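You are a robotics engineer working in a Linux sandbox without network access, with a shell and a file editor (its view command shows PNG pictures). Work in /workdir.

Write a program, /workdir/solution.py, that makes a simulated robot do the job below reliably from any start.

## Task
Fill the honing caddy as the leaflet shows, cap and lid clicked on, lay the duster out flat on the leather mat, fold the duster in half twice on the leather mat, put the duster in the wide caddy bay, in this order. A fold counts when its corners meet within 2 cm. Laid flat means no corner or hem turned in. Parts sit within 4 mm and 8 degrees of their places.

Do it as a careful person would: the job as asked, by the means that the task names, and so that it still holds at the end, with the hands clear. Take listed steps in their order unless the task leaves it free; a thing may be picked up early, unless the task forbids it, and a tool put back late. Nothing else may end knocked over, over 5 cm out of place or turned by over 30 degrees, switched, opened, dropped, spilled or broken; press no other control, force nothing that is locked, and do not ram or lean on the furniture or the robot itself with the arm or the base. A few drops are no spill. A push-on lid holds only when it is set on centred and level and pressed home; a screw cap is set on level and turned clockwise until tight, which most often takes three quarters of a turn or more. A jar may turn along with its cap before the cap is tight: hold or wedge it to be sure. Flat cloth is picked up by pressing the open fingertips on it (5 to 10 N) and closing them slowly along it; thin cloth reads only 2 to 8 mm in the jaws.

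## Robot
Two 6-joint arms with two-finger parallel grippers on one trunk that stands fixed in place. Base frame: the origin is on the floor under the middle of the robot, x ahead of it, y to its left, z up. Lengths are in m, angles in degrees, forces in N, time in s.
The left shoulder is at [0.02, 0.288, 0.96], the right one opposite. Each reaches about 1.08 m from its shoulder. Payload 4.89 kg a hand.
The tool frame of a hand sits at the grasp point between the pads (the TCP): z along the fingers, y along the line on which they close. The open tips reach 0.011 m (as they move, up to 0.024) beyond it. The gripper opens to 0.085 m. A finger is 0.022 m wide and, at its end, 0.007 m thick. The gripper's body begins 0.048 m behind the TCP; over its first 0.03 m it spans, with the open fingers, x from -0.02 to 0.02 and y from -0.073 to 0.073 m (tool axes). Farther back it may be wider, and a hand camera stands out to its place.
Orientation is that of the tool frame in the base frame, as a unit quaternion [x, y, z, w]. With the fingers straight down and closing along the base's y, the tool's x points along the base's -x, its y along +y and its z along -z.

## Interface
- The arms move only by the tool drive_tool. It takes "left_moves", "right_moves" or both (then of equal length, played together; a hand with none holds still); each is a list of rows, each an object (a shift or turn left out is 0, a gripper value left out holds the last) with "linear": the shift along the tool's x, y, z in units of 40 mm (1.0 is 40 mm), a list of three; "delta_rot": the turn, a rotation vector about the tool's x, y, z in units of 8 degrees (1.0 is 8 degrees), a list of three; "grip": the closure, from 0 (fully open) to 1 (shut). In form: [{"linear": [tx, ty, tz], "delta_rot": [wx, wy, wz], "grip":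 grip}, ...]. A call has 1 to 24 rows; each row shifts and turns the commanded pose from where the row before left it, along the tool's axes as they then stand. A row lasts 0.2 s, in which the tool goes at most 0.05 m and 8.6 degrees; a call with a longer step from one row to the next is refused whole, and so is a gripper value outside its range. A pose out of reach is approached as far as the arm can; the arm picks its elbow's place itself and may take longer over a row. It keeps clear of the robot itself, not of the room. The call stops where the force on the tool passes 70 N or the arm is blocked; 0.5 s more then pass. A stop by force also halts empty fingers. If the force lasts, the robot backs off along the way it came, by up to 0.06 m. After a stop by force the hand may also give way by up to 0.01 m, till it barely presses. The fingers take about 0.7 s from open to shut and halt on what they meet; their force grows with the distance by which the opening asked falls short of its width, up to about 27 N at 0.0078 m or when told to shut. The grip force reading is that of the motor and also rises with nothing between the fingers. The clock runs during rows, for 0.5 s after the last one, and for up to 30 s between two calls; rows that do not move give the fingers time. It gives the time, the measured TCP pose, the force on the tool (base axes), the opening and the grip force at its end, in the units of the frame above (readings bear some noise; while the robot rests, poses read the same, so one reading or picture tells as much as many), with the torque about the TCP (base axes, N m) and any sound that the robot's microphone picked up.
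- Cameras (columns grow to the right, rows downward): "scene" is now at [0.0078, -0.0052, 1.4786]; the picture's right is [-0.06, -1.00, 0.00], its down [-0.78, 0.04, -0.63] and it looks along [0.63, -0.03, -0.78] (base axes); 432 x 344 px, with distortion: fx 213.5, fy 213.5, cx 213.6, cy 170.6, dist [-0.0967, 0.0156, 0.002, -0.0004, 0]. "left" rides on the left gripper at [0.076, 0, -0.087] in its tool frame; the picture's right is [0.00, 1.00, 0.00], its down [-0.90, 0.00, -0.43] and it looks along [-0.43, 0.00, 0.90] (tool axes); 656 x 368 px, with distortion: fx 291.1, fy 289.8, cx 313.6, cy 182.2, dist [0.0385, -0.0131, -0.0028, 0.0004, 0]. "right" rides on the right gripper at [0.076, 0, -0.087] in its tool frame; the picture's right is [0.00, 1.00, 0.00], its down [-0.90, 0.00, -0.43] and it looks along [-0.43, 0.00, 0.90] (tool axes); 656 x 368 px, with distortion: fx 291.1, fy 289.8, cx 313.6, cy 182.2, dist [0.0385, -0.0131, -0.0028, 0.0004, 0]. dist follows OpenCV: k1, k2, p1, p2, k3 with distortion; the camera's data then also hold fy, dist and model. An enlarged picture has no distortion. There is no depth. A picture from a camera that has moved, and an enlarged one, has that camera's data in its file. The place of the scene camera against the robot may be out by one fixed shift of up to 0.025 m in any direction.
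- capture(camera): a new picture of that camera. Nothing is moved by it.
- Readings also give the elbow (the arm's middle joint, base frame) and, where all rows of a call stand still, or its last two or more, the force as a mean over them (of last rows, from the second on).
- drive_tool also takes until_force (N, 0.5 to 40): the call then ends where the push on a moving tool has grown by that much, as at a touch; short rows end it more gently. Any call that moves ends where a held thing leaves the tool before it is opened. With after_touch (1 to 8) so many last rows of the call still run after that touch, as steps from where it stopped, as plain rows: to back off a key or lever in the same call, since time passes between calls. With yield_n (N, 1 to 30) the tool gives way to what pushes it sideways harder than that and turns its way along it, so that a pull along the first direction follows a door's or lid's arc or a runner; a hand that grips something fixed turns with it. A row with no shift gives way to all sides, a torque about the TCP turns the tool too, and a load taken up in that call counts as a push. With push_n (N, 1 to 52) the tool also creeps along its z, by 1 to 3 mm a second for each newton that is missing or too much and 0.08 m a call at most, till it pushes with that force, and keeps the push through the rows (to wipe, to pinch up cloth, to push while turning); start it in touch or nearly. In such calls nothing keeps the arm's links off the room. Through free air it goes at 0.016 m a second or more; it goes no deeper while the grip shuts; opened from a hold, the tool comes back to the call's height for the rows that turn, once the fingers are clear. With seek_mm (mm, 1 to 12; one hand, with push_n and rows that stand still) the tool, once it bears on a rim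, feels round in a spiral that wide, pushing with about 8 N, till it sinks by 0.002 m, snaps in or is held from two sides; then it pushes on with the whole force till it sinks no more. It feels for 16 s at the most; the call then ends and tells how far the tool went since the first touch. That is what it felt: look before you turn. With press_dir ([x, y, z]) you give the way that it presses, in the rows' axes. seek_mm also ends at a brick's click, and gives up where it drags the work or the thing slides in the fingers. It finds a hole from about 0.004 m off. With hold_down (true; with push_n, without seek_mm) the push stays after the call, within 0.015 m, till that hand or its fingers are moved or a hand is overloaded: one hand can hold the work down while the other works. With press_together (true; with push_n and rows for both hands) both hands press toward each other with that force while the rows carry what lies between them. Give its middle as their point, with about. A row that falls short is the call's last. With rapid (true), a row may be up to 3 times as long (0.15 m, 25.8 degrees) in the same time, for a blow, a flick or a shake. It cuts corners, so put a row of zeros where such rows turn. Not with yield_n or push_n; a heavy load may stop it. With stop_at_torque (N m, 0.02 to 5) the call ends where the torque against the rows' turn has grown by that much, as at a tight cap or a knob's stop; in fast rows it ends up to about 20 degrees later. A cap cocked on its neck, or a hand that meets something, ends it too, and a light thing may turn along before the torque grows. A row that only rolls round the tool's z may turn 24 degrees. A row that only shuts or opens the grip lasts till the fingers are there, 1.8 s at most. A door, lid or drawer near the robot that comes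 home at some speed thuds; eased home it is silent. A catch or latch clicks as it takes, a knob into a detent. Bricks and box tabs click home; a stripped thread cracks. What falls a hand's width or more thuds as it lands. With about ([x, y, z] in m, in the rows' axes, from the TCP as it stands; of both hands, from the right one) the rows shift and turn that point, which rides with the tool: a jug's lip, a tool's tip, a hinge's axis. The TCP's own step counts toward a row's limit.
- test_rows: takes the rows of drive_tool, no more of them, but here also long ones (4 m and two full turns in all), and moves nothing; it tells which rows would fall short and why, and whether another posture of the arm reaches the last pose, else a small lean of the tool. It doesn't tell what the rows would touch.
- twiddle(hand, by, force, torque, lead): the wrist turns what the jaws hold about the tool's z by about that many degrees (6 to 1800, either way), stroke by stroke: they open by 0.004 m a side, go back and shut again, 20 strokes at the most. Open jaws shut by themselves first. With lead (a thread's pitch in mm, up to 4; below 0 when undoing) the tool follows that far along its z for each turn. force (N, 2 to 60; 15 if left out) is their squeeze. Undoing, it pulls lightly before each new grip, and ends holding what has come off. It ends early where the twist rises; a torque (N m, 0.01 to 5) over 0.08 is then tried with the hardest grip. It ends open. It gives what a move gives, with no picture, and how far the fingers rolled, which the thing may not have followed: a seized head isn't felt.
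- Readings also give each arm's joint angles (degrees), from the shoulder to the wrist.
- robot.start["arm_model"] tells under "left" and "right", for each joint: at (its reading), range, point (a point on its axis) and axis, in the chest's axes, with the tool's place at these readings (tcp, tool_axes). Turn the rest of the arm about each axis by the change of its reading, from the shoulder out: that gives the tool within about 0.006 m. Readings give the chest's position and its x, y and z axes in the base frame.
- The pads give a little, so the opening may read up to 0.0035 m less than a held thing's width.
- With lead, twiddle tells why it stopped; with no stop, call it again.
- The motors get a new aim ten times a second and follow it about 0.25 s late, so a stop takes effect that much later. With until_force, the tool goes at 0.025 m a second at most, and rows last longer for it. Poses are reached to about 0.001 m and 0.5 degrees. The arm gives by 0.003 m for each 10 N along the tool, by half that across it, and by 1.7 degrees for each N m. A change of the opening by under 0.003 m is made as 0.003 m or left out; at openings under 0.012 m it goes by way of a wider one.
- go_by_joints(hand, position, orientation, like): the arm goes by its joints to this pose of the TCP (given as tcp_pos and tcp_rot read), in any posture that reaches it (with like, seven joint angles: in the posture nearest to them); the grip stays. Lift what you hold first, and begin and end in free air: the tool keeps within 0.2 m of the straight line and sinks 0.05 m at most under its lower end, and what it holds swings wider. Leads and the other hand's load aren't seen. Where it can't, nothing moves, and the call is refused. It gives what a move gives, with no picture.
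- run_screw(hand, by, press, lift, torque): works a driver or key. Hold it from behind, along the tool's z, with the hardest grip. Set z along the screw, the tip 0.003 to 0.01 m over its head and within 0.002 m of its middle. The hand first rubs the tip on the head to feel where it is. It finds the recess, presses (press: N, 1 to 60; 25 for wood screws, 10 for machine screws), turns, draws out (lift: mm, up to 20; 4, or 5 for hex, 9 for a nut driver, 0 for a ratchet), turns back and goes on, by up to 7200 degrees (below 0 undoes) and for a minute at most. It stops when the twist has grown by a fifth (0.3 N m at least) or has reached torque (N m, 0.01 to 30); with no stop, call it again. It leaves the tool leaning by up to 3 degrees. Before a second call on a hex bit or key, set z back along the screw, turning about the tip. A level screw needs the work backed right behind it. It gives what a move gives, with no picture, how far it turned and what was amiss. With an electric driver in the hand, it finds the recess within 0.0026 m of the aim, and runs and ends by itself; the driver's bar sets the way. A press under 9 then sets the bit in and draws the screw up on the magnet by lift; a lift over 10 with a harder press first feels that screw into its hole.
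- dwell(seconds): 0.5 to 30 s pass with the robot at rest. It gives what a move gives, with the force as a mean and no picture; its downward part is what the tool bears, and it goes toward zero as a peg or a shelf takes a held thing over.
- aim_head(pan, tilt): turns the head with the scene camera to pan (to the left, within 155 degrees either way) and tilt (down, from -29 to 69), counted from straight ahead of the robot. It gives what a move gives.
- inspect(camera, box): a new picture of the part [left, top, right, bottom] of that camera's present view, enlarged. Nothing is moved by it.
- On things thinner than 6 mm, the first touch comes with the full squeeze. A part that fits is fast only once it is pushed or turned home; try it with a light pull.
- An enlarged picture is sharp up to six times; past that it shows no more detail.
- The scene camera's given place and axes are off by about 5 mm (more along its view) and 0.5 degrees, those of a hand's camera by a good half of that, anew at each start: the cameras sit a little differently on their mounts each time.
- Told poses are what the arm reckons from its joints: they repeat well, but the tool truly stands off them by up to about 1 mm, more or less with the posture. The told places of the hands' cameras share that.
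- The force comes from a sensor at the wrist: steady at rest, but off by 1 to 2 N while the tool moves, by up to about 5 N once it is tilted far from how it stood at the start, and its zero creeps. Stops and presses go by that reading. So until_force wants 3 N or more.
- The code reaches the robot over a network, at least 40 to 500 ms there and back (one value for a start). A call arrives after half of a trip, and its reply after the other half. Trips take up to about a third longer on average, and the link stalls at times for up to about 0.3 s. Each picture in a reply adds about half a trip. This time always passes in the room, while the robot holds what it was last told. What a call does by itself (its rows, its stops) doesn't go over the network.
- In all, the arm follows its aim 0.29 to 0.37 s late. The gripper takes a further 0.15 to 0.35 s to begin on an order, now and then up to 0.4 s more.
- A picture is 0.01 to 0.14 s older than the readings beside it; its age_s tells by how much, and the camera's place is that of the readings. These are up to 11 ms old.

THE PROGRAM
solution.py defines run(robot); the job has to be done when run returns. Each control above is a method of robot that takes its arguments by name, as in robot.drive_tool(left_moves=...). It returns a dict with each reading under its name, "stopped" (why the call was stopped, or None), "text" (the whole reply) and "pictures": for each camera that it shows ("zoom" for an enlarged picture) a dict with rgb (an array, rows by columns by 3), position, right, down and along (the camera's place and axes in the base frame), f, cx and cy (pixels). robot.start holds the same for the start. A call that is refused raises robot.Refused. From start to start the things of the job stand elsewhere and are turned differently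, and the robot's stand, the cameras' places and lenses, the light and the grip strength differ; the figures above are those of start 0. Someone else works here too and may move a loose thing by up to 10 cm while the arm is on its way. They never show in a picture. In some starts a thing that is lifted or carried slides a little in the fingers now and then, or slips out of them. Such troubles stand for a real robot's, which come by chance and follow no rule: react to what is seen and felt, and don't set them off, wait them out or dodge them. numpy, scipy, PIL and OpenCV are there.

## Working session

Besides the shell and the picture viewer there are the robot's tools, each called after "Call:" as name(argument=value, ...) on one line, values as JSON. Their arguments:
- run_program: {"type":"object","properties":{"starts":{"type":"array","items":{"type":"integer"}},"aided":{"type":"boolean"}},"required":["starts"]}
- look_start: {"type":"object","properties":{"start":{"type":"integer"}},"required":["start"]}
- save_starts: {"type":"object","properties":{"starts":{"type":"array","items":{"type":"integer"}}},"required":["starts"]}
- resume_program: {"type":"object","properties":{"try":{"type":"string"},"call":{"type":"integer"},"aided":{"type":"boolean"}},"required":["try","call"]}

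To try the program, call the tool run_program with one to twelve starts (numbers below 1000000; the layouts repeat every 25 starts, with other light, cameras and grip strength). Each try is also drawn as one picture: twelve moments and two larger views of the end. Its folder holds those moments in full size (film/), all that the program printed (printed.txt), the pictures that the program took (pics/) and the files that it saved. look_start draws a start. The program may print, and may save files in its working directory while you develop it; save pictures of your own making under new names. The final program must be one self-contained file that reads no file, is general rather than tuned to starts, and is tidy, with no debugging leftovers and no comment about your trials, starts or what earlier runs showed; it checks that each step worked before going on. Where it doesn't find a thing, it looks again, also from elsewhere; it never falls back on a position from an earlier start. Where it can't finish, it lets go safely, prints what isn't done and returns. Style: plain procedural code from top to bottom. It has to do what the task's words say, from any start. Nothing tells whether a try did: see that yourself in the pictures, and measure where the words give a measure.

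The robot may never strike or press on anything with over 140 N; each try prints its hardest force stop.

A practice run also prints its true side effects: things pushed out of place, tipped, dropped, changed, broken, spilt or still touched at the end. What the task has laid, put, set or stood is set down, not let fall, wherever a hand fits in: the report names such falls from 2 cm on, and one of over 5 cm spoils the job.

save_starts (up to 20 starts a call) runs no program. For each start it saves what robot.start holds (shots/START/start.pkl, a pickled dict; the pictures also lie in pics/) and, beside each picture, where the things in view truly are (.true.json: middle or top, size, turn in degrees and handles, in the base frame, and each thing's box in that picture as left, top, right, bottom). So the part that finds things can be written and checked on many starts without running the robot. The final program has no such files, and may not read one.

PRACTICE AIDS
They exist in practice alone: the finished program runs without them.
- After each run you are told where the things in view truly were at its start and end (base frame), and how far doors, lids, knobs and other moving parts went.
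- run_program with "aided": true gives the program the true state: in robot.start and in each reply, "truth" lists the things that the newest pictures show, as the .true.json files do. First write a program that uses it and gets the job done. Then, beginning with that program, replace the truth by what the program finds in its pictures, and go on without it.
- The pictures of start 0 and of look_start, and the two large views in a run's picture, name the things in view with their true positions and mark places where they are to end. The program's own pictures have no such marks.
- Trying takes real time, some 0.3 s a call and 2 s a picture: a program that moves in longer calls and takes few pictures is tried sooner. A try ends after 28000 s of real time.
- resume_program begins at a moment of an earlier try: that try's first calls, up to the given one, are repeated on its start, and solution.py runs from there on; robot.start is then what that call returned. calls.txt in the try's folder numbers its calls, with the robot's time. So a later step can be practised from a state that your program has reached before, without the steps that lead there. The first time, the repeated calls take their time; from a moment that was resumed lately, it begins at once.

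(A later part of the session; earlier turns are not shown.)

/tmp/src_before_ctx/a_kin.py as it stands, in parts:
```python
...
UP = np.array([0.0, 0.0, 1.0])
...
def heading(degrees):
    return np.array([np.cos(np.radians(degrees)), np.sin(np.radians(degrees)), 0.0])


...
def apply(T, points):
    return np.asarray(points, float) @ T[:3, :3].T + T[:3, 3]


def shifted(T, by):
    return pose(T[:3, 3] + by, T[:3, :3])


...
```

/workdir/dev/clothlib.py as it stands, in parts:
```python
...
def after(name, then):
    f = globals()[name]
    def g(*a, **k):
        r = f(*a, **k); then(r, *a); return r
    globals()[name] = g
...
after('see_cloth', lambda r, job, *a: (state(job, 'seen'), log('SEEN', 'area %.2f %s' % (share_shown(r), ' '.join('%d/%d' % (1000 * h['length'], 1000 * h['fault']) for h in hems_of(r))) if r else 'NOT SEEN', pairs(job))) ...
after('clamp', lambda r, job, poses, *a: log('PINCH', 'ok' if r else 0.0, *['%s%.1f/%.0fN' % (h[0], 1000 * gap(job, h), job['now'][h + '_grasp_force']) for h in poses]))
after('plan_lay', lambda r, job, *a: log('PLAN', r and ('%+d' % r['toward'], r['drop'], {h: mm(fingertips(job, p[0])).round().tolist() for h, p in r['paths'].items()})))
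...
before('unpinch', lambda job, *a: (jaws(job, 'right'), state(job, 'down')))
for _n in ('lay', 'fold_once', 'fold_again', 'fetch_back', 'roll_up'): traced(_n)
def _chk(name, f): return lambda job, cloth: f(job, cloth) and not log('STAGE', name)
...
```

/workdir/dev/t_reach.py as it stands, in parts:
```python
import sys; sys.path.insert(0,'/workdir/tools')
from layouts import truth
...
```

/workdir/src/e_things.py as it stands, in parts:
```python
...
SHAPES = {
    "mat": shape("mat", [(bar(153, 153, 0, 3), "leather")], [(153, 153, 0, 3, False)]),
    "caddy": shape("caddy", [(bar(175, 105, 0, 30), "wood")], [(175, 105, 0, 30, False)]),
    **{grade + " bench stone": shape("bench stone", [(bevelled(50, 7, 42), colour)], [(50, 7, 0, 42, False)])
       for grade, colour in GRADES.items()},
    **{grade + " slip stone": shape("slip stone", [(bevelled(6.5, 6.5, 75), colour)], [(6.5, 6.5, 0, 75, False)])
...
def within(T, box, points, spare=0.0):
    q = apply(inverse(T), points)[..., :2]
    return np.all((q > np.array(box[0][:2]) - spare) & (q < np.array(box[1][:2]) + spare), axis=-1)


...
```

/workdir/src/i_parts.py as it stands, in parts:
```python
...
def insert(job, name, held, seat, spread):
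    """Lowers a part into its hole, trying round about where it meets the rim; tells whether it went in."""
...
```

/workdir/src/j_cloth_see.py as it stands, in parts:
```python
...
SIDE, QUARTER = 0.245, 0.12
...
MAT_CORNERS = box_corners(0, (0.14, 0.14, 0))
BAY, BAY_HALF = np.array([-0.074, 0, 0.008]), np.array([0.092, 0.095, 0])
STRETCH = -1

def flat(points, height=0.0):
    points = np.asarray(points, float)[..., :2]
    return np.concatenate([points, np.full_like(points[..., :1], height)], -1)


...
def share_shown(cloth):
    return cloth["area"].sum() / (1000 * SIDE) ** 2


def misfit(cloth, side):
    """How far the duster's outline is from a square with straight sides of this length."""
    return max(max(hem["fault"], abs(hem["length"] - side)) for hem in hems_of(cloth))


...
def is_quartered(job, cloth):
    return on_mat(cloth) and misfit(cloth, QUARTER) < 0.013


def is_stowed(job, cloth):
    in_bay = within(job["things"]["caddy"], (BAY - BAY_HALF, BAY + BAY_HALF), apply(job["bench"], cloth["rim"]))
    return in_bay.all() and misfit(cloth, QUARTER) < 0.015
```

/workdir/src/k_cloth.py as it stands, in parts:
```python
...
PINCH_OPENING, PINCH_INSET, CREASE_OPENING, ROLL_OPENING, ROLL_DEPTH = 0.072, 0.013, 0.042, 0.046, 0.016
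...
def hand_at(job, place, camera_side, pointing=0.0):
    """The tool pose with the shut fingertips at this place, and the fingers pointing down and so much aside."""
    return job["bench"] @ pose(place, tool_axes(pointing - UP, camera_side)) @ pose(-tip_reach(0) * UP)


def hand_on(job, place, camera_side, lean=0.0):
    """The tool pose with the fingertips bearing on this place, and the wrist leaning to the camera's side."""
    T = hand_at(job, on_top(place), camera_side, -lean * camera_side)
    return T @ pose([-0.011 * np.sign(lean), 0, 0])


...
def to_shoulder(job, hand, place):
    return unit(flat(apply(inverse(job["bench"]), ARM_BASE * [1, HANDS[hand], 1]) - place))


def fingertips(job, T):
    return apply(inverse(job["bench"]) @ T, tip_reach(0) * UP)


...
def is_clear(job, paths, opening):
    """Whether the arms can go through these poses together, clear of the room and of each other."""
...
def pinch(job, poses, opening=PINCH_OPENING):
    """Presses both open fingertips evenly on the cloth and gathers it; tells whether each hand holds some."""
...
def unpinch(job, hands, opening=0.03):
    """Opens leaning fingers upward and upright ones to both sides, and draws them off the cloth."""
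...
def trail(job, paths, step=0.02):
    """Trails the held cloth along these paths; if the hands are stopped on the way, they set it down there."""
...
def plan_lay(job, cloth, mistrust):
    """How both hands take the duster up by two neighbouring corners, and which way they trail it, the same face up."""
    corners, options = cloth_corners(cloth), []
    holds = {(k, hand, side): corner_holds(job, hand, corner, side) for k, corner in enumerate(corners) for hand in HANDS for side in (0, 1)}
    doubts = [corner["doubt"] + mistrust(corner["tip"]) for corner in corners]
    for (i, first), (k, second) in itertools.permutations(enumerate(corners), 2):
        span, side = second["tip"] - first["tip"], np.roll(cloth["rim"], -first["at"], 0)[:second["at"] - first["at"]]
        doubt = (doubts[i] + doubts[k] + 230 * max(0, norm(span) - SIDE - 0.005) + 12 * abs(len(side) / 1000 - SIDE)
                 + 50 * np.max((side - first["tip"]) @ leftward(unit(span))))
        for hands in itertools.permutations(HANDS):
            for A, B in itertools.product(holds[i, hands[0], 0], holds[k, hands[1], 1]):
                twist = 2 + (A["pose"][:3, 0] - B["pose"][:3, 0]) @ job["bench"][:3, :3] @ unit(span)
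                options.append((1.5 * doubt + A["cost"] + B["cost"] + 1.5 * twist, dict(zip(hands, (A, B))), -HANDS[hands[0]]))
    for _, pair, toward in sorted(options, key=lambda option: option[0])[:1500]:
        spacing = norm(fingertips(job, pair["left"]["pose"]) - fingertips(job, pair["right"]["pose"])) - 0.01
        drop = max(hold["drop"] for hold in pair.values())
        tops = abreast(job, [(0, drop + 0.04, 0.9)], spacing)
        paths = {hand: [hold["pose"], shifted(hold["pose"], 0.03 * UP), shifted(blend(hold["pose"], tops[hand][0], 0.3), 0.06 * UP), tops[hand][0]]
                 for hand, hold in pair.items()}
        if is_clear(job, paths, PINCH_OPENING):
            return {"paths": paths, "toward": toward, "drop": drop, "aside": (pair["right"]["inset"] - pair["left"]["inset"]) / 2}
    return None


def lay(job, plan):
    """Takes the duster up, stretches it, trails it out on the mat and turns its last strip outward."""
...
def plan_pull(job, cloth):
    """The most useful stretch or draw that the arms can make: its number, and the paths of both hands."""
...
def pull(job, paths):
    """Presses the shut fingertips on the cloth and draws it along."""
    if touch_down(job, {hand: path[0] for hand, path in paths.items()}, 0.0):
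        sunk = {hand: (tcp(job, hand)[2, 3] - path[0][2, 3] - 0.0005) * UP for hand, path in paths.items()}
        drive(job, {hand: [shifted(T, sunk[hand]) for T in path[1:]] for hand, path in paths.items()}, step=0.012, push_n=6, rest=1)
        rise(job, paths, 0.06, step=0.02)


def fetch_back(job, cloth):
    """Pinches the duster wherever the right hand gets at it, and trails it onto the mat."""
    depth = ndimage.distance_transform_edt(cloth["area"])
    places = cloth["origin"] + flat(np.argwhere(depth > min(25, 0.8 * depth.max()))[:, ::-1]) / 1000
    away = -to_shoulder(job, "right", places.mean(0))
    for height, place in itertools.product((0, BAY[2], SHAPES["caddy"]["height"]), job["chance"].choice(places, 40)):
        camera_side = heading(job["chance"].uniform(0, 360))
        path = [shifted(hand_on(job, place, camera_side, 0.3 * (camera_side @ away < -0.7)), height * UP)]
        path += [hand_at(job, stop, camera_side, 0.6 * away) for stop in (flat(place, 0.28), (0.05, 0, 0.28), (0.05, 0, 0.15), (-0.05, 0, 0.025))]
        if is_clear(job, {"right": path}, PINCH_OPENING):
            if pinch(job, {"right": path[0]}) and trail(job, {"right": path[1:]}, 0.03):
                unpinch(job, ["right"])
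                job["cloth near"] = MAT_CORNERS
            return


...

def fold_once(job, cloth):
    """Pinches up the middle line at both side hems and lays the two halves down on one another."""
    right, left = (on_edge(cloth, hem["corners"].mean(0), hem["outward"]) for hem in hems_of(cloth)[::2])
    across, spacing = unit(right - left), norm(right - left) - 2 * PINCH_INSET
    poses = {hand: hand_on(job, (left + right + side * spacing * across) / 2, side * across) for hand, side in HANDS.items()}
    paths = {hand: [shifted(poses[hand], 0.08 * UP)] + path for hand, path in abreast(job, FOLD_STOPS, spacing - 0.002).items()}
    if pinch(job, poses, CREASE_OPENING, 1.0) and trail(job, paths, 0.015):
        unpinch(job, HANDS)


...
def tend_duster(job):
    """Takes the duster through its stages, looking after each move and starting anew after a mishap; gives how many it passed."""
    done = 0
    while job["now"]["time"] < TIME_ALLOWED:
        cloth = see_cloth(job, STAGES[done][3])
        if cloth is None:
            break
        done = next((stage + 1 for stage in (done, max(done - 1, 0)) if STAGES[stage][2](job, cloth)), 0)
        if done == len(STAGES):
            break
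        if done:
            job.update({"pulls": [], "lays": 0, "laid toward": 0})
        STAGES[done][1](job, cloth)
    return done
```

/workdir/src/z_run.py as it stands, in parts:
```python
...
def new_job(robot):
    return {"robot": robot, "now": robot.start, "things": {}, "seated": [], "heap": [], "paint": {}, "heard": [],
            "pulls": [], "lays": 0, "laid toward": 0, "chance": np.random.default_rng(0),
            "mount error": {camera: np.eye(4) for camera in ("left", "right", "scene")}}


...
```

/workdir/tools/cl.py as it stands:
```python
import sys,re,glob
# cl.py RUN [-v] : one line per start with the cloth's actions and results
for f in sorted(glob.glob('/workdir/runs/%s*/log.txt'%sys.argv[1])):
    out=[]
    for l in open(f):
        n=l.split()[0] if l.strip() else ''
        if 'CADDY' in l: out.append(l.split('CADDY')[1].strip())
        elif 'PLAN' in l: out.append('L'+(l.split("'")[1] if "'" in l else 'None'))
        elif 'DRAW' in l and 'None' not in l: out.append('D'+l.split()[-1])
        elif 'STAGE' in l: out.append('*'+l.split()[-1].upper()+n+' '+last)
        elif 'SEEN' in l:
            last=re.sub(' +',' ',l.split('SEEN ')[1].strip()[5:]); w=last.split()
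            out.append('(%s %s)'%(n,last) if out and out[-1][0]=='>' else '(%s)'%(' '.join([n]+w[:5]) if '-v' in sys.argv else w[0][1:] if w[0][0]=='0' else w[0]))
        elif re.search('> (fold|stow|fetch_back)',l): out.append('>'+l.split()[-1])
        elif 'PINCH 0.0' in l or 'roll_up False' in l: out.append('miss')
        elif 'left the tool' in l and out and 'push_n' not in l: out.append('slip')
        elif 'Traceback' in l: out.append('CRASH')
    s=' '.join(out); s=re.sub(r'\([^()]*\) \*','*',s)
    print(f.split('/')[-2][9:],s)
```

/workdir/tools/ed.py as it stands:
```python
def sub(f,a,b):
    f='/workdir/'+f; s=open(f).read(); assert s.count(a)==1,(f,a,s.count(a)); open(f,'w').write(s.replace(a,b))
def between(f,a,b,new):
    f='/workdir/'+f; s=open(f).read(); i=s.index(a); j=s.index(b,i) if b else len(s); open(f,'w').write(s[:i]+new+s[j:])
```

```bash
cd /workdir; python tools/cl.py 051 | cut -c1-900; python tools/cl.py 055 | cut -c1-700; python tools/f2.py 056
```

```text
73 True real 505 (.33) L-1 (.51) L+1 (.55) L+1 (.87) D-u80 (.96) D+u72 (.98) D+u50 (.92) D+v24 (.97) D+u35 (.99) DS290:10 *FLAT#369 1.01 243/5 248/5 242/5 244/4 XY [243 240 244 243 343 343] 3D 343 >fold_once *ONCE#388 0.47 120/3 244/4 101/4 255/11 XY [ 2 243 3 243 242 245] 3D 244 >fold_again *TWICE#411 0.24 110/8 129/12 116/8 123/10 XY [18 11 6 6 7 15] 3D 18 >stow *BAY#430 0.25 119/4 125/4 113/8 117/5 XY [11 16 12 20 19 24] 3D 23
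74 False real 544 (.37) L-1 (.66) L+1 (.69) L-1 (.75) D-v56 (.86) D+u79 (.94) D-v79 (.99) D+v97 (1.02) D+v21 *FLAT#403 1.01 242/4 251/5 241/7 245/6 XY [245 241 237 242 344 338] 3D 343 >fold_once (#422 0.51 119/3 253/11 120/14 251/4 XY [245 11 242 27 256 232] 3D 255) L+1 (.41) L-1 (.49) L+1 (.76) D-v94 (.98) D-u43 (.99) L+1 (.89) D-u89 (1.00) D+u86 *FLAT#580 1.02 247/4 243/6 242/4 249/3 XY [241 247 247 237 338 349] 3D 348 >fold_once *ONCE#600 0.50 121/4 251/6 119/6 246/7 XY [ 6 247 4 240 241 246] 3D 246 >fold_again slip *TWICE#623 0.26 122/3 128/10 124/9 121/4 XY [ 7 7 12 11 1 11] 3D 17 >stow (#642 0.26 113/5 129/9 137/14 117/15 XY [ 4 17 17 19 15 24] 3D 23)
75 True real 454 (.38) L+1 (.47) L+1 (.93) D-u77 (1.01) D+u49 *FLAT#281 1.01 243/3 248/6 243/4 245/4 XY [241 244 244 245 345 344] 3D 345 >fold_once *ONCE#300 0.49 117/6 251/5 118/10 248/6 XY [245 14 244 16 248 241] 3D 248 >fold_again *TWICE#323 0.24 121/9 115/3 118/12 119/6 XY [16 16 8 24 31 11] 3D 31 >stow (#342 0.25 139/16 145/16 118/9 93/16 XY [24 16 16 11 9 33] 3D 32) L+1 (.30) L-1 (.75) D+u99 (.97) D+v77 (.98) D-u44 (1.00) D-v42 *FLAT#445 1.02 244/5 246/3 247/4 247/5 XY [243 245 245 243 344 346] 3D 345 >fold_once *ONCE#464 0.51 119/4 250/6 126/6 244/3 XY [243 2 243 2 245 241] 3D 244 >fold_again slip *TWICE#487 0.26 123/3 123/3 122/5 123/7 XY [3 2 2 6 4 4] 3D 7 >stow (#506 0.23 103/7 135/13 119/12 112/5 XY [36 19 24 16 40 24] 3D 40) L+1 (.23)
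76 True real 543 (.50) L+1 miss (.46) L-1 (.54) L+1 (.57) L+1 (.73) L-1 slip (.70) L+1 (.77) D-v129 (.99) D-u56 (.99) D+v100 (1.00) D+u52 (1.02) D+v80 (.99) D-u77 (1.02) D+u63 *FLAT#479 1.02 246/6 246/9 250/7 242/6 XY [238 242 243 241 345 336] 3D 345 >fold_once *ONCE#498 0.50 120/4 244/7 124/7 247/7 XY [ 9 235 3 245 242 237] 3D 244 >fold_again *TWICE#521 0.26 124/3 126/5 123/6 123/3 XY [ 7 6 11 12 12 9] 3D 21 >stow *BAY#540 0.25 121/12 119/14 125/9 118/3 XY [24 11 12 39 34 16] 3D 42
78 True real 707 (.38) L+1 (.46) L+1 (.81) D-u138 (1.00) D+u50 *FLAT#371 1.02 247/3 249/4 247/10 242/7 XY [241 243 247 246 347 343] 3D 347 >fold_once (#390 0.49 104/6 251/6 129/8 251/13 XY [243 6 248 3 250 241] 3D 249) L+1 (.69) L-1 (.49) L+1 (.82) D-u127 (1.00) D+u82 (1.02) D+u30 *FLAT#504 1.01 245/4 248/4 246/5 241/4 XY [241 245 247 244 345 346] 3D 345 >fold_once (#524 0.47 124/10 255/10 98/12 251/8 XY [246 8 245 23 254 237] 3D 253) L+1 (.56) L-1 (.65)
79 True real 514 (.36) L+1 (.68) L+1 (.85) D+v37 (.93) D-u102 (1.01) D+u78 *FLAT#319 1.02 245/3 248/3 246/4 244/4 XY [245 245 245 248 350 345] 3D 350 >fold_once *ONCE#339 0.51 120/3 252/4 123/3 246/3 XY [245 4 245 4 249 241] 3D 248 >fold_again *TWICE#362 0.26 123/4 127/6 126/10 120/6 XY [13 2 4 18 15 6] 3D 18 >stow (#381 0.25 121/19 132/11 126/7 116/11 XY [28 21 15 8 17 32] 3D 31) L-1 (.14) L+1 miss (.12) L-1 (.12) L-1 (.15) L-1 miss (.18)
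80 True real 511 (.32) L-1 (.69) L+1 (.78) D-u107 (1.00) D+u68 *FLAT#325 1.03 244/3 247/3 247/4 248/3 XY [248 245 247 248 351 347] 3D 351 >fold_once *ONCE#346 0.51 123/3 249/4 122/5 246/4 XY [248 4 247 1 248 246] 3D 248 >fold_again (#369 0.25 125/4 123/14 123/11 118/4 XY [20 14 9 2 11 18] 3D 21) L-1 (.31) L+1 (.55) L-1 (.89) D+u65 (.98) D-v99 (.98) L+1 (.95) DS194:15 (.95) DS294:11 (.91) D-u83 (1.01) D+u54 (.97) D-u67 (1.01) D+u72 *FLAT#574 1.02 247/3 247/2 248/5 243/5 XY [243 246 246 245 351 342] 3D 351 >fold_once (#596 0.52 123/5 256/10 121/6 247/5 XY [239 16 242 9 250 232] 3D 249) L-1 (.69)
81 True real 669 (.43) L+1 (.63) L+1 (.59) L+1 (.86) D-u106 (.96) D+u98 (.96) D-u72 (1.00) D+u59 *FLAT#444 1.01 246/4 249/5 247/5 240/5 XY [237 246 245 242 345 341] 3D 345 >fold_once *ONCE#465 0.50 120/6 251/8 121/5 242/8 XY [242 4 245 1 246 241] 3D 246 >fold_again *TWICE#488 0.26 125/3 124/3 121/2 120/3 XY [5 3 9 6 8 7] 3D 8 >stow (#507 0.26 46/3 142/23 159/27 178/83 XY [18 20 5 12 7 25] 3D 25) L+1 (.25) L-1 (.26) L+1 miss (.21)
82 True real 466 (.38) L+1 (.54) L+1 (.88) D-u110 (1.01) D+u78 *FLAT#284 1.02 241/5 245/7 246/3 247/5 XY [243 247 243 244 346 345] 3D 346 >fold_once (#304 0.49 113/11 257/10 118/6 246/12 XY [245 8 246 17 252 238] 3D 252) L-1 (.70) L+1 (.91) D+v46 (.94) D-v29 (.98) D+u44 (1.01) D-u23 *FLAT#405 1.03 246/3 246/6 247/5 248/6 XY [243 246 247 245 349 346] 3D 348 >fold_once (#424 0.44 107/4 245/4 107/3 245/3 XY [240 10 248 4 244 243] 3D 247) L+1 (.93) D-u40 *FLAT#465 1.02 246/6 248/5 244/6 247/4 XY [240 246 247 242 347 344] 3D 346 >fold_once *ONCE#485 0.45 107/4 247/6 107/4 248/6 XY [242 3 247 1 245 244] 3D 246 >fold_again *TWICE#508 0.22 108/3 130/10 109/10 108/7 XY [21 6 11 14 15 15] 3D 21 >stow (#527 0.23 104/7 126/13 120/11 118/11 XY [15 5 11 23 20 14] 3D 23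) L-1 (.23)
83 True real 478 (.42) L+1 (.64) L-1 (.71) D+u106 (.77) L+1 (.93) D-u58 *FLAT#324 1.01 245/3 245/4 244/8 245/4 XY [243 246 241 236 344 340] 3D 343 >fold_once (#343 0.47 117/17 274/31 101/8 248/17 XY [ 30 247 33 238 267 216] 3D 266) L+1 (.29) L-1 (.35) L+1 miss (.35) L-1 (.32) L+1 (.28) L+1 miss (.21) L+1 (.26) L+1 (.22)
84 True real 562 (.39) L+1 (.75) D-u122 (.85) D-u34 (.84) L+1 (.92) D-u122 (1.01) D+u39 *FLAT#365 1.03 247/2 247/4 248/5 246/4 XY [245 245 246 247 349 346] 3D 348 >fold_once *ONCE#384 0.51 126/3 253/8 118/9 245/6 XY [247 2 245 3 248 245] 3D 247 >fold_again slip *TWICE#407 0.25 125/4 121/6 123/11 122/3 XY [ 6 2 12 7 8 10] 3D 12 >stow *BAY#426 0.25 122/2 120/4 123/4 120/6 XY [ 8 9 4 4 1 11] 3D 11
85 True real 586 (.44) L+1 (.57) L-1 (.42) L+1 (.74) D-v114 (.93) D+v140 (.94) D-u65 (.97) L+1 (.34) L-1 (.54) L+1 (.70) L-1 (.59) L+1 (.90) D-u122 (1.00) D+u73 *FLAT#536 1.02 244/4 247/3 245/6 246/4 XY [242 243 245 243 344 343] 3D 344 >fold_once *ONCE#557 0.47 121/4 247/5 99/3 248/18 XY [242 4 246 1 246 242] 3D 246 >fold_again (#580 0.24 110/10 135/7 119/12 111/11 XY [12 1 6 17 13 6] 3D 17)
102 (.31) L+1 (.69) L-1 (.88)
103 (.38) L+1 (.59) L+1 (.92)
105 (.32) L+1 (.40) L-1 slip (.40)
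106 (.43) L-1 slip (.28) L-1 slip (.29)
107 (.38) L-1 slip (.27) L+1 (.29)
056_start110 #215
   F1 [-214,18,2]    [-199,16,0]   
056_start110 #260
   F1 [-134,14,5]    [-197,18,0]   
056_start110 #311
   F1 [-189,24,4]    [-196,24,0]   
056_start110 #356
   F1 [2,0,-2]       [-1,5,-2]     
   fold_a seen   [51,125,8]       [2,1,-4]       [-2,-10,-2]    [-7,-2,0]      max 11
   stow   held   [51,128,8]       [2,-2,-4]      [-3,-10,-1]    [-7,-2,-1]     max 10
   stow   hangs  [337,-53,47]     [5,-7,4]       [11,43,38]     [-5,27,1]      max 60
   stow   half   [341,-21,9]      [7,-11,0]      [2,-1,1]       [0,17,0]       max 28
   stow   down   [336,-33,10]     [9,-10,-1]     [4,-20,0]      [-3,0,3]       max 21
   stow   seen   [335,-33,10]     [10,-10,-1]    [5,-17,0]      [-2,0,4]       max 18
   stow   seen   [335,-33,10]     [10,-10,-1]    [5,-17,0]      [-2,0,4]       max 18
056_start111 #97
   F1 [-199,-3,1]    [-204,-1,1]   
056_start111 #141
   F1 [0,-2,0]       [2,-2,-1]     
   fold_a seen   [55,125,5]       [0,-1,-1]      [0,-9,3]       [0,-6,3]       max 9
   stow   held   [55,128,5]       [0,-4,-1]      [1,-11,4]      [2,-2,3]       max 11
   stow   hangs  [330,-70,44]     [-2,-15,6]     [-1,38,35]     [0,10,4]       max 60
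   stow   half   [334,-36,9]      [1,-15,0]      [9,-15,9]      [-6,3,3]       max 24
   stow   down   [332,-55,9]      [1,-13,0]      [13,-32,3]     [-6,2,3]       max 38
   stow   seen   [332,-55,9]      [1,-13,0]      [12,-30,0]     [-6,2,3]       max 36
056_start114 #107
   F1 [-214,-3,0]    [-212,-1,0]   
056_start114 #152
   F1 [-1,-2,0]      [0,1,-2]      
   fold_a seen   [56,121,4]       [-2,-1,0]      [3,-8,2]       [4,-5,0]       max 8
   stow   held   [56,121,4]       [-2,-1,0]      [4,0,2]        [6,0,0]        max 8
   stow   down   [38,18,4]        [-10,-10,4]    [14,14,0]      [2,7,-2]       max 34
   stow   seen   [39,19,4]        [-10,-12,0]    [6,17,0]       [5,6,0]        max 33
056_start116 #298
   F1 [4,-3,0]       [3,-2,-1]     
   fold_a seen   [53,124,4]       [4,-5,0]       [5,-7,9]       [0,-6,5]       max 12
056_start117 #139
   F1 [-213,7,0]     [-212,10,0]   
056_start117 #187
   F1 [1,-2,-1]      [1,-2,-1]     
   fold_a seen   [56,124,5]       [0,-3,0]       [-1,-9,2]      [-3,-5,2]      max 9
   stow   held   [56,126,6]       [0,-5,-1]      [3,-9,1]       [-1,-1,1]      max 9
   stow   hangs  [320,-58,37]     [-2,-15,11]    [2,9,16]       [1,8,3]        max 24
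   stow   half   [331,-16,10]     [-15,-24,0]    [-4,22,2]      [-2,18,3]      max 47
   stow   down   [336,-33,10]     [-14,-26,-1]   [-4,-7,4]      [-4,1,0]       max 29
   stow   seen   [336,-33,10]     [-14,-26,-1]   [-4,-4,4]      [-3,2,0]       max 30
   stow   seen   [336,-33,10]     [-14,-26,-1]   [-4,-4,4]      [-3,2,0]       max 30
056_start119 #102
   F1 [-2,-2,-6]     [-11,10,0]    
   fold_a seen   [54,122,6]       [-2,-1,-2]     [-4,-13,0]     [-6,-3,0]      max 13
   stow   held   [54,128,4]       [-2,-7,0]      [-6,-3,2]      [-3,1,0]       max 8
   stow   hangs  [335,-69,40]     [4,-6,6]       [-10,6,12]     [-4,3,2]       max 19
   stow   half   [332,-37,10]     [2,-17,-2]     [-10,7,-2]     [-1,6,0]       max 26
   stow   down   [336,-54,8]      [2,-9,0]       [-4,0,2]       [0,0,2]        max 11
   stow   seen   [336,-54,8]      [2,-9,0]       [-5,0,2]       [0,0,2]        max 11
   stow   seen   [336,-54,8]      [2,-9,0]       [-5,0,2]       [0,0,2]        max 11
056_start120 #62
   F1 [-220,11,4]    [-213,9,0]    
056_start120 #110
   F1 [2,-2,0]       [5,-5,-2]     
   fold_a seen   [54,123,4]       [2,-1,-2]      [0,-7,4]       [-1,-6,2]      max 8
   stow   held   [54,124,4]       [2,-2,-2]      [9,-11,2]      [3,0,2]        max 14
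   stow   hangs  [326,-101,32]    [4,-10,10]     [12,2,26]      [2,9,2]        max 28
   stow   half   [339,-52,8]      [-2,-29,0]     [0,-14,2]      [-3,7,0]       max 36
   stow   down   [335,-75,8]      [5,-13,0]      [6,-22,4]      [-5,3,2]       max 27
   stow   seen   [335,-75,8]      [5,-13,0]      [7,-20,4]      [-5,3,2]       max 26
```

```bash
cd /workdir; cat dev/which.py; cat dev/t_reach.py; cat > /tmp/e.py <<'EOF'
import sys; sys.path.insert(0,'/workdir/tools')
from ed import *
K='src/k_cloth.py'
sub(K,"pinch(job, poses, CREASE_OPENING, 1.0)","pinch(job, poses, CREASE_OPENING)")
sub('dev/clothlib.py',"after('clamp',","after('has_cloth',")
sub(K,"        if is_clear(job, paths, PINCH_OPENING):\n            return {\"paths\"","        if spacing > 0.075 and is_clear(job, paths, PINCH_OPENING):\n            return {\"paths\"")
between(K,"def fetch_back","def fold_once",'''def shake_out(job, cloth):
    """Lifts the duster with one hand, as near to its loose end as that gets, so that it falls open, and trails it onto the mat."""
    depth, chance = ndimage.distance_transform_edt(cloth["area"]), job["chance"]
    places = cloth["origin"] + flat(np.argwhere(depth > min(22, 0.7 * depth.max()))[:, ::-1]) / 1000
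    places = places[np.argsort(places @ -heading(chance.normal(35, 5 + 8 * job["lays"])))]
    away = -to_shoulder(job, "right", places.mean(0))
    for share, height in itertools.product(np.linspace(0, 0.99, 60) ** 4, (0, BAY[2], SHAPES["caddy"]["height"])):
        place, camera_side = places[int(share * len(places))], heading(chance.uniform(0, 360))
        if height and not within(job["things"]["caddy"], CADDY_BOX, apply(job["bench"], place)):
            continue
        path = [shifted(hand_on(job, place, camera_side, -0.3 * round(0.7 * camera_side @ away)), height * UP)]
        path += [hand_at(job, stop, camera_side, 0.6 * away) for stop in (flat(place, 0.34), (0.13, 0, 0.34), (0.13, 0, 0.28), (-0.14, 0, 0.025))]
        if is_clear(job, {"right": path}, CREASE_OPENING):
            if pinch(job, {"right": path[0]}, CREASE_OPENING) and trail(job, {"right": path[1:]}, 0.03):
                unpinch(job, ["right"])
                job["cloth near"] = MAT_CORNERS
            return


def flatten(job, cloth):
    """One step toward a flat duster: a pull if it lies nearly open, or else a new lay; a tight heap is shaken out first."""
    plan = len(job["pulls"]) < np.interp(share_shown(cloth), (0.7, 0.9, 0.97), (0, 3, 9)) and plan_pull(job, cloth)
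    if plan:
        job["pulls"].append(plan[0])
        pull(job, plan[1])
        job["cloth near"] = np.vstack([cloth["rim"], *(fingertips(job, path[-1]) for path in plan[1].values())])
        return
    lays = job["lays"]
    toward = lays[-1] if lays and lays[-1] != SHAKEN else 0
    front = np.max(toward * cloth["rim"][:, 0])
    if lays[-2:] != [0, 0] and (share_shown(cloth) > 0.29 or lays[-1:] == [SHAKEN]):
        plan = plan_lay(job, cloth, lambda tip: (toward * tip[0] > front - 0.07) + job["chance"].uniform(0, min(len(lays) / 5, 1.5)))
    if not plan:
        shake_out(job, cloth)
    job.update({"pulls": [], "lays": lays + [plan["toward"] * lay(job, plan) if plan else SHAKEN]})


''')
sub(K,'8 * job["lays"]','8 * len(job["lays"])')
sub(K,'job.update({"pulls": [], "lays": 0, "laid toward": 0})','job.update({"pulls": [], "lays": []})')
sub('src/z_run.py','"lays": 0, "laid toward": 0,','"lays": [],')
J='src/j_cloth_see.py'
sub(J,'STRETCH = -1','STRETCH, SHAKEN = -1, "shaken"')
sub(J,'misfit(cloth, QUARTER) < 0.013','misfit(cloth, QUARTER) < 0.017')
sub(J,'misfit(cloth, QUARTER) < 0.015','misfit(cloth, QUARTER) < 0.017')
sub('dev/clothlib.py',"'fetch_back'","'shake_out'")
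sub('tools/cl.py',"fetch_back","shake_out")
EOF
python /tmp/e.py; cat src/e_things.py; grep -n "def within" -A6 src/*.py; grep -n "def obstacles" -B22 -A12 src/*.py
```

```text
_STARTS = {3: [0.5757, 0.1991, 1.0722, 0.6395, -0.3967, 1.0851, 0.01, 0.0038, 1.4812], 138: [0.5546, 0.0781, 1.0711, 0.5516, -0.3982, 1.0307, 0.0079, -0.011, 1.4792], 134: [0.5241, 0.1983, 1.0895, 0.5924, -0.3243, 1.0327, 0.0097, -0.0005, 1.4808], 108: [0.5517, 0.1007, 1.091, 0.5379, -0.3959, 1.0864, 0.0053, -0.0075, 1.4758], 102: [0.5509, 0.1053, 1.072, 0.5246, -0.3315, 0.9947, 0.0102, -0.0085, 1.4818], 131: [0.5989, 0.0882, 1.0117, 0.5882, -0.4278, 1.0256, 0.011, -0.012, 1.4835], 106: [0.5587, 0.0444, 1.0753, 0.5807, -0.4261, 1.0698, 0.0117, -0.0153, 1.485], 23: [0.5394, 0.1523, 1.029, 0.5082, -0.3407, 1.0264, 0.0078, -0.0061, 1.4787], 8: [0.6406, 0.0894, 0.9914, 0.5162, -0.3729, 1.0536, 0.0053, -0.0099, 1.4759], 5: [0.6037, 0.2192, 1.0523, 0.5278, -0.3015, 1.0889, 0.0093, -0.0105, 1.4809], 17: [0.5931, 0.222, 0.983, 0.5961, -0.3969, 0.985, 0.0081, -0.0056, 1.4789], 132: [0.6123, 0.131, 1.0021, 0.5388, -0.3783, 1.065, 0.0065, -0.012, 1.4778], 26: [0.5556, 0.0746, 1.0813, 0.5775, -0.481, 1.0244, 0.0077, -0.0054, 1.4784], 137: [0.5903, 0.0916, 1.0274, 0.503, -0.34, 1.0022, 0.007, -0.0067, 1.4776], 113: [0.6451, 0.0467, 0.9825, 0.4891, -0.4021, 1.066, 0.0081, -0.0128, 1.4797], 27: [0.5454, 0.1291, 1.0364, 0.6183, -0.4807, 1.0543, 0.0098, -0.0064, 1.4811], 21: [0.6438, 0.2333, 1.075, 0.5738, -0.3926, 0.9921, 0.0095, -0.0063, 1.4809], 9: [0.5473, 0.1213, 1.0872, 0.6326, -0.4046, 1.07, 0.0091, 0.0014, 1.4799], 2: [0.6332, 0.156, 1.0161, 0.5878, -0.3114, 0.9978, 0.0095, -0.0067, 1.4807], 128: [0.6553, 0.1832, 1.0429, 0.6523, -0.4063, 1.0039, 0.0102, 0.0038, 1.4815], 11: [0.5583, 0.0475, 1.0805, 0.5548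, -0.4239, 1.0847, 0.0078, -0.0108, 1.479], 25: [0.5551, 0.0781, 0.9994, 0.4595, -0.3815, 0.9953, 0.0079, -0.0027, 1.4786], 13: [0.5593, 0.0283, 1.0861, 0.4881, -0.4809, 0.9818, 0.0079, -0.0112, 1.4793], 112: [0.5455, 0.1283, 0.9898, 0.6459, -0.4713, 1.0236, 0.0059, -0.0035, 1.4762], 6: [0.588, 0.0808, 1.0152, 0.5745, -0.4842, 1.0033, 0.0116, -0.0112, 1.4841], 14: [0.5475, 0.1233, 1.0094, 0.6581, -0.4265, 1.0889, 0.0075, -0.0072, 1.4783], 126: [0.5472, 0.1217, 1.0094, 0.5769, -0.4395, 1.0755, 0.0079, -0.0049, 1.4786], 19: [0.6435, 0.0632, 0.9834, 0.5128, -0.3176, 1.0513, 0.0069, -0.0056, 1.4775], 119: [0.5489, 0.1132, 1.0899, 0.5357, -0.3265, 0.9948, 0.0067, -0.0064, 1.4772], 130: [0.6592, 0.2538, 1.0698, 0.6031, -0.3675, 1.0639, 0.0104, -0.0019, 1.4816], 29: [0.5485, 0.1131, 1.0817, 0.5418, -0.3508, 1.0803, 0.0116, -0.013, 1.4844], 109: [0.5369, 0.1612, 1.0155, 0.6575, -0.3841, 0.9959, 0.0087, -0.0018, 1.4795], 100: [0.5581, 0.0535, 1.0792, 0.6353, -0.4374, 1.0593, 0.0089, -0.0082, 1.4802], 24: [0.5701, 0.1786, 1.0204, 0.6496, -0.3658, 1.0633, 0.01, -0.0052, 1.4812], 104: [0.5557, 0.074, 1.0413, 0.6012, -0.426, 1.0631, 0.0072, -0.0046, 1.4777], 51: [0.5586, 0.0469, 1.0418, 0.5177, -0.3944, 0.9975, 0.0087, -0.0104, 1.4802], 125: [0.5434, 0.1371, 1.0274, 0.5854, -0.341, 1.054, 0.0086, -0.0064, 1.4795], 105: [0.641, 0.162, 0.9915, 0.6015, -0.3899, 1.028, 0.01, 0.0003, 1.4812], 117: [0.6275, 0.203, 1.0842, 0.5283, -0.3083, 1.0097, 0.0077, -0.004, 1.4782], 118: [0.6672, 0.2078, 0.9946, 0.6633, -0.3637, 1.0635, 0.0064, -0.0105, 1.4774], 139: [0.6411, 0.0867, 1.0036, 0.4706, -0.3939, 0.9923, 0.0079, -0.0083, 1.4789], 136: [0.5509, 0.1033, 1.0334, 0.5655, -0.4374, 1.0157, 0.0069, -0.0138, 1.4784], 122: [0.5505, 0.107, 1.0485, 0.5771, -0.3913, 1.0398, 0.0103, -0.0012, 1.4816], 103: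 [0.5292, 0.1851, 1.0211, 0.5822, -0.3095, 1.0434, 0.0108, -0.0023, 1.4822], 111: [0.5888, 0.1351, 1.0871, 0.6025, -0.3684, 0.9933, 0.0064, -0.0038, 1.4767], 120: [0.5484, 0.1151, 0.9978, 0.5247, -0.3312, 0.9928, 0.0082, 0.0049, 1.4791], 7: [0.5511, 0.102, 1.0752, 0.5548, -0.3796, 1.0865, 0.0065, -0.0077, 1.4772], 0: [0.6146, 0.1099, 1.0329, 0.5173, -0.362, 1.0751, 0.0078, -0.0052, 1.4786], 121: [0.5338, 0.1719, 1.0437, 0.5418, -0.3298, 0.9895, 0.0124, -0.0072, 1.4847], 116: [0.5426, 0.1402, 0.9888, 0.6157, -0.5139, 1.0519, 0.008, -0.0096, 1.4793], 115: [0.6228, 0.1107, 1.0269, 0.6454, -0.3875, 1.0504, 0.0062, -0.0001, 1.4764], 133: [0.5512, 0.1005, 1.0415, 0.5493, -0.321, 0.9988, 0.0055, -0.0133, 1.4767], 22: [0.5941, 0.0874, 1.0287, 0.6579, -0.3313, 1.0217, 0.0062, -0.0008, 1.4764], 20: [0.6039, 0.249, 1.0577, 0.5598, -0.2649, 1.0614, 0.0104, -0.0045, 1.4817], 110: [0.5314, 0.1793, 1.0527, 0.6178, -0.2978, 1.0549, 0.0085, -0.0067, 1.4795], 10: [0.5496, 0.1098, 1.0149, 0.6219, -0.415, 1.0752, 0.0094, -0.0027, 1.4804], 123: [0.5491, 0.1122, 0.9887, 0.5619, -0.4295, 1.0129, 0.0072, -0.0059, 1.4778], 18: [0.6666, 0.1987, 1.0239, 0.6603, -0.4368, 1.0829, 0.0061, -0.004, 1.4763], 124: [0.5225, 0.2025, 1.0209, 0.619, -0.3274, 0.9846, 0.0096, -0.0003, 1.4807], 15: [0.6246, 0.0566, 1.008, 0.6053, -0.4241, 1.0456, 0.007, -0.0062, 1.4776], 127: [0.5501, 0.1082, 0.9929, 0.4854, -0.3641, 1.0108, -0.0006, -0.0158, 1.4705], 129: [0.5467, 0.1234, 1.0681, 0.5488, -0.4817, 0.9832, 0.0079, -0.0087, 1.4789], 12: [0.5505, 0.1056, 1.0227, 0.571, -0.4029, 1.0358, 0.0054, -0.0019, 1.4755], 107: [0.6425, 0.0742, 0.9863, 0.5557, -0.4729, 1.0741, 0.0058, -0.0016, 1.4759], 16: [0.5419, 0.1435, 0.9914, 0.561, -0.4623, 0.9863, 0.0077, -0.009, 1.4787], 50: [0.5549, 0.0804, 1.0013, 0.6025, -0.3419, 0.9943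, 0.0082, -0.011, 1.4796], 114: [0.5818, 0.1168, 1.0533, 0.6314, -0.3847, 0.9905, 0.0069, -0.0063, 1.4775], 4: [0.5574, 0.058, 1.0238, 0.5226, -0.3297, 1.0172, 0.0066, -0.0037, 1.477], 101: [0.6077, 0.0846, 1.0407, 0.5434, -0.4195, 0.9863, 0.0086, -0.0108, 1.48], 135: [0.5419, 0.146, 1.0756, 0.5949, -0.3029, 1.0528, 0.0086, -0.004, 1.4794], 1: [0.5499, 0.108, 1.03, 0.5751, -0.468, 1.0829, 0.0089, -0.008, 1.4801], 28: [0.6477, 0.1574, 0.9893, 0.6416, -0.356, 0.985, 0.0114, 0.0016, 1.4829]}
def which(robot):
    s = robot.start; k = np.array([*s["left_tcp_pos"], *s["right_tcp_pos"], *s["pictures"]["scene"]["position"]]); return min(_STARTS, key=lambda n: norm(k - _STARTS[n]))
import sys; sys.path.insert(0,'/workdir/tools')
from layouts import truth
from data import *
globals().update(lib())
JOBS=[]
for s in range(25):
    T=truth(s); B=pose(np.array(T['leather mat']['top'])-.003*UP,turn(UP,-45)); c=T['honing caddy']
    job={'bench':B,'things':{'mat':B,'caddy':pose(np.array(c['centre'])-.015*UP,turn(UP,c['yaw']))},'heap':[]}
    for n in SEATS: job['things'][n]=seat_of(job,n)
    JOBS.append(job)
if __name__=='__main__':
  for name,stops in (('neat',[(0,.21,.7),(-0.17, 0.18, 0.5), (-0.16, 0.15, 0.5), (-0.03, 0.045, 1.0), (0.033, 0.025, 1.3), (0.028, 0.011, 1.3)]),('rough',[(0,.26,.7),(0.13, 0.24, 1.0), (0.12, 0.19, 1.0), (-0.01, 0.07, 0.7), (-0.1, 0.02, 0.5)]),('fold',[(0,.003,0),(0.02, 0.115, 0.2), (0.09, 0.115, 0.5), (0.04, 0.075, 0.7), (-0.04, 0.012, 1.2)])):
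    for sp in (.15,.18,.21,.23): print(name,sp,[sum(is_clear(j,abreast(j,[s],sp),.03) for j in JOBS) for s in stops])


# ---------------------------------------------------------------- the things (sizes in mm)

def bar(x, y, low, high):
    return np.array(list(itertools.product((-x, x), (-y, y), (low, high)))) / 1000


def bevelled(x, y, high, edge=0.9):
    return np.vstack([bar(x - a, y - b, c, high - c) for a, b, c in edge * (1 - np.eye(3))])


def lathe(*rings):
    return np.array([radius * heading(angle) + z * UP for radius, z in rings for angle in range(0, 360, 8)]) / 1000


def shape(kind, pieces, solids):
    """Pieces are convex, coloured and meant for seeing; solids (half x, half y, low, high, round) for keeping clear."""
    solids = [(x / 1000, y / 1000, low / 1000, high / 1000, is_round) for x, y, low, high, is_round in solids]
    hull = np.vstack([1000 * (lathe((x, low), (x, high)) if is_round else bar(x, y, low, high))
                      for x, y, low, high, is_round in solids])
    return {"kind": kind, "pieces": pieces, "solids": solids, "hull": hull, "round": solids[0][4],
            "height": hull[:, 2].max(), "middle": hull[:, 2].max() / 2 * UP, "span": norm(np.ptp(hull, axis=0))}


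GRADES = {"coarse": "grey", "medium": "orange", "fine": "white"}
SHAPES = {
    "mat": shape("mat", [(bar(153, 153, 0, 3), "leather")], [(153, 153, 0, 3, False)]),
    "caddy": shape("caddy", [(bar(175, 105, 0, 30), "wood")], [(175, 105, 0, 30, False)]),
    **{grade + " bench stone": shape("bench stone", [(bevelled(50, 7, 42), colour)], [(50, 7, 0, 42, False)])
       for grade, colour in GRADES.items()},
    **{grade + " slip stone": shape("slip stone", [(bevelled(6.5, 6.5, 75), colour)], [(6.5, 6.5, 0, 75, False)])
       for grade, colour in GRADES.items()},
    "brush": shape("brush", [(bevelled(6.5, 6.5, 75), "green"), (lathe((6.3, 88), (7, 108)), "yellow")],
                   [(6.5, 6.5, 0, 108, False)]),
    "bristles": shape("bristles", [(lathe((6.3, 88), (7, 108)), "yellow")], [(6.5, 6.5, 0, 108, False)]),
    "bottle": shape("bottle", [(lathe((22, 0), (22, 60), (7.7, 76)), "yellow white"),
                               (lathe((5.2, 80), (5.2, 91), (2.2, 100)), "white")],
                    [(22, 22, 0, 62, True), (15, 15, 62, 70, True), (8, 8, 70, 80, True), (5, 5, 80, 100, True)]),
    "pot": shape("pot", [(lathe((21, 0), (22, 1), (22, 39), (19.3, 47.5)), "steel label paste"),
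                         (lathe((18, 47.5)), "paste"), (lathe((22.2, 22.5), (22.2, 38.5)), "label")],
                 [(22, 22, 0, 39, True), (20.4, 20.4, 39, 47.5, True)]),
    "cap": shape("cap", [(lathe((9, 0), (9, 21), (7, 28)), "red")], [(9, 9, 0, 28, True)]),
    "lid": shape("lid", [(lathe((23.5, 0), (23.5, 11), (22, 13)), "blue")], [(23.5, 23.5, 0, 13, True)]),
}

# Where each part belongs, in the leaflet's order: what takes it, and the place of its foot there.
SEATS = {
    "coarse bench stone": ("caddy", (97.4, -24.1, 8)),
    "medium bench stone": ("caddy", (97.4, -55.1, 8)),
    "fine bench stone": ("caddy", (97.4, -86.1, 8)),
    "fine slip stone": ("caddy", (116.5, 16.9, 8)),
    "medium slip stone": ("caddy", (79.5, 16.9, 8)),
    "coarse slip stone": ("caddy", (42.5, 16.9, 8)),
    "brush": ("caddy", (153.5, 16.9, 8)),
    "pot": ("caddy", (130.3, 70.8, 8)),
    "bottle": ("caddy", (56.8, 70.8, 8)),
    "lid": ("pot", (0, 0, 40.5)),
    "cap": ("bottle", (0, 0, 79.5)),
}
DOTS = np.array([(42.5, 34, 30), (79.5, 34, 30), (116.5, 34, 30),
                 (161.4, -24.1, 30), (161.4, -55.1, 30), (161.4, -86.1, 30)]) / 1000
CADDY_BLOCKS = np.array([((-175, -105, 0), (175, 105, 8)), ((18, -105, 0), (175, 105, 30)), ((-175, -105, 0), (-166, 105, 30)),
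                         ((-175, -105, 0), (175, -95, 30)), ((-175, 95, 0), (175, 105, 30))]) / 1000
BENCH_HEIGHT = 0.74

# The workplace, from the middle of the mat: along the bench, toward the wall, up (m).
BENCH_TOP = ((-0.213, -0.363, -0.1), (1.3, 0.26, 0))
FREE_TOP = ((-0.22, -0.37, 0), (0.88, 0.25, 0))
FURNITURE = [BENCH_TOP, ((-1, 0.27, -1), (2, 0.5, 1.5)), ((-1, 0.22, 0.45), (2, 0.5, 0.58)),
             ((0.188, 0.028, -0.1), (0.62, 0.26, 0.015)),
             ((0.188, 0.04, 0), (1.3, 0.26, 0.07)), ((0.188, 0.075, 0), (1.3, 0.26, 0.14)),
             ((0.188, 0.11, 0), (1.3, 0.26, 0.21)), ((0.188, 0.145, 0), (1.3, 0.26, 0.28)),
             ((0.755, -0.245, 0), (0.815, -0.085, 0.022)), ((0.88, -0.3, 0), (1.3, 0.26, 0.35))]


def solids_of(name, T):
    if name == "caddy":
        return [block(T, low, high) for low, high in CADDY_BLOCKS]
    return [block(T, (-x, -y, low), (x, y, high), is_round) for x, y, low, high, is_round in SHAPES[name]["solids"]]


def things_as_solids(job, ignore=()):
    return [solid for name, T in job["things"].items() if name not in ignore for solid in solids_of(name, T)]


def obstacles(job, ignore=()):
    room = [block(job["bench"], low, high) for low, high in FURNITURE]
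    return stack_solids(room + things_as_solids(job, ignore) + ([] if "duster" in ignore else job["heap"]))


def within(T, box, points, spare=0.0):
    q = apply(inverse(T), points)[..., :2]
    return np.all((q > np.array(box[0][:2]) - spare) & (q < np.array(box[1][:2]) + spare), axis=-1)


def resting(name, axes, spot):
    """The pose of a thing with these axes that lies on the spot with its middle above it."""
    middle, low = axes @ SHAPES[name]["middle"], (SHAPES[name]["hull"] @ axes[2]).min()
    return pose(np.array(spot) - [middle[0], middle[1], low], axes)


def ways_to_lie(name):
    """The ways a thing can lie on a level top, the usual one first."""
    upright, over, side, end = np.eye(3), turn([1, 0, 0], 180), turn([1, 0, 0], 90), turn([0, 1, 0], 90)
    return {"bench stone": [upright, side, end], "slip stone": [side, upright], "brush": [side, upright],
            "bottle": [upright, side], "pot": [upright, side], "cap": [upright, side],
            }.get(SHAPES[name]["kind"], [upright])
src/e_things.py:92:def within(T, box, points, spare=0.0):
src/e_things.py-93-    q = apply(inverse(T), points)[..., :2]
src/e_things.py-94-    return np.all((q > np.array(box[0][:2]) - spare) & (q < np.array(box[1][:2]) + spare), axis=-1)
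src/e_things.py-95-
src/e_things.py-96-
src/e_things.py-97-def resting(name, axes, spot):
src/e_things.py-98-    """The pose of a thing with these axes that lies on the spot with its middle above it."""
src/e_things.py-65-BENCH_HEIGHT = 0.74
src/e_things.py-66-
src/e_things.py-67-# The workplace, from the middle of the mat: along the bench, toward the wall, up (m).
src/e_things.py-68-BENCH_TOP = ((-0.213, -0.363, -0.1), (1.3, 0.26, 0))
src/e_things.py-69-FREE_TOP = ((-0.22, -0.37, 0), (0.88, 0.25, 0))
src/e_things.py-70-FURNITURE = [BENCH_TOP, ((-1, 0.27, -1), (2, 0.5, 1.5)), ((-1, 0.22, 0.45), (2, 0.5, 0.58)),
src/e_things.py-71-             ((0.188, 0.028, -0.1), (0.62, 0.26, 0.015)),
src/e_things.py-72-             ((0.188, 0.04, 0), (1.3, 0.26, 0.07)), ((0.188, 0.075, 0), (1.3, 0.26, 0.14)),
src/e_things.py-73-             ((0.188, 0.11, 0), (1.3, 0.26, 0.21)), ((0.188, 0.145, 0), (1.3, 0.26, 0.28)),
src/e_things.py-74-             ((0.755, -0.245, 0), (0.815, -0.085, 0.022)), ((0.88, -0.3, 0), (1.3, 0.26, 0.35))]
src/e_things.py-75-
src/e_things.py-76-
src/e_things.py-77-def solids_of(name, T):
src/e_things.py-78-    if name == "caddy":
src/e_things.py-79-        return [block(T, low, high) for low, high in CADDY_BLOCKS]
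src/e_things.py-80-    return [block(T, (-x, -y, low), (x, y, high), is_round) for x, y, low, high, is_round in SHAPES[name]["solids"]]
src/e_things.py-81-
src/e_things.py-82-
src/e_things.py-83-def things_as_solids(job, ignore=()):
src/e_things.py-84-    return [solid for name, T in job["things"].items() if name not in ignore for solid in solids_of(name, T)]
src/e_things.py-85-
src/e_things.py-86-
src/e_things.py:87:def obstacles(job, ignore=()):
src/e_things.py-88-    room = [block(job["bench"], low, high) for low, high in FURNITURE]
src/e_things.py-89-    return stack_solids(room + things_as_solids(job, ignore) + ([] if "duster" in ignore else job["heap"]))
src/e_things.py-90-
src/e_things.py-91-
src/e_things.py-92-def within(T, box, points, spare=0.0):
src/e_things.py-93-    q = apply(inverse(T), points)[..., :2]
src/e_things.py-94-    return np.all((q > np.array(box[0][:2]) - spare) & (q < np.array(box[1][:2]) + spare), axis=-1)
src/e_things.py-95-
src/e_things.py-96-
src/e_things.py-97-def resting(name, axes, spot):
src/e_things.py-98-    """The pose of a thing with these axes that lies on the spot with its middle above it."""
src/e_things.py-99-    middle, low = axes @ SHAPES[name]["middle"], (SHAPES[name]["hull"] @ axes[2]).min()
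```

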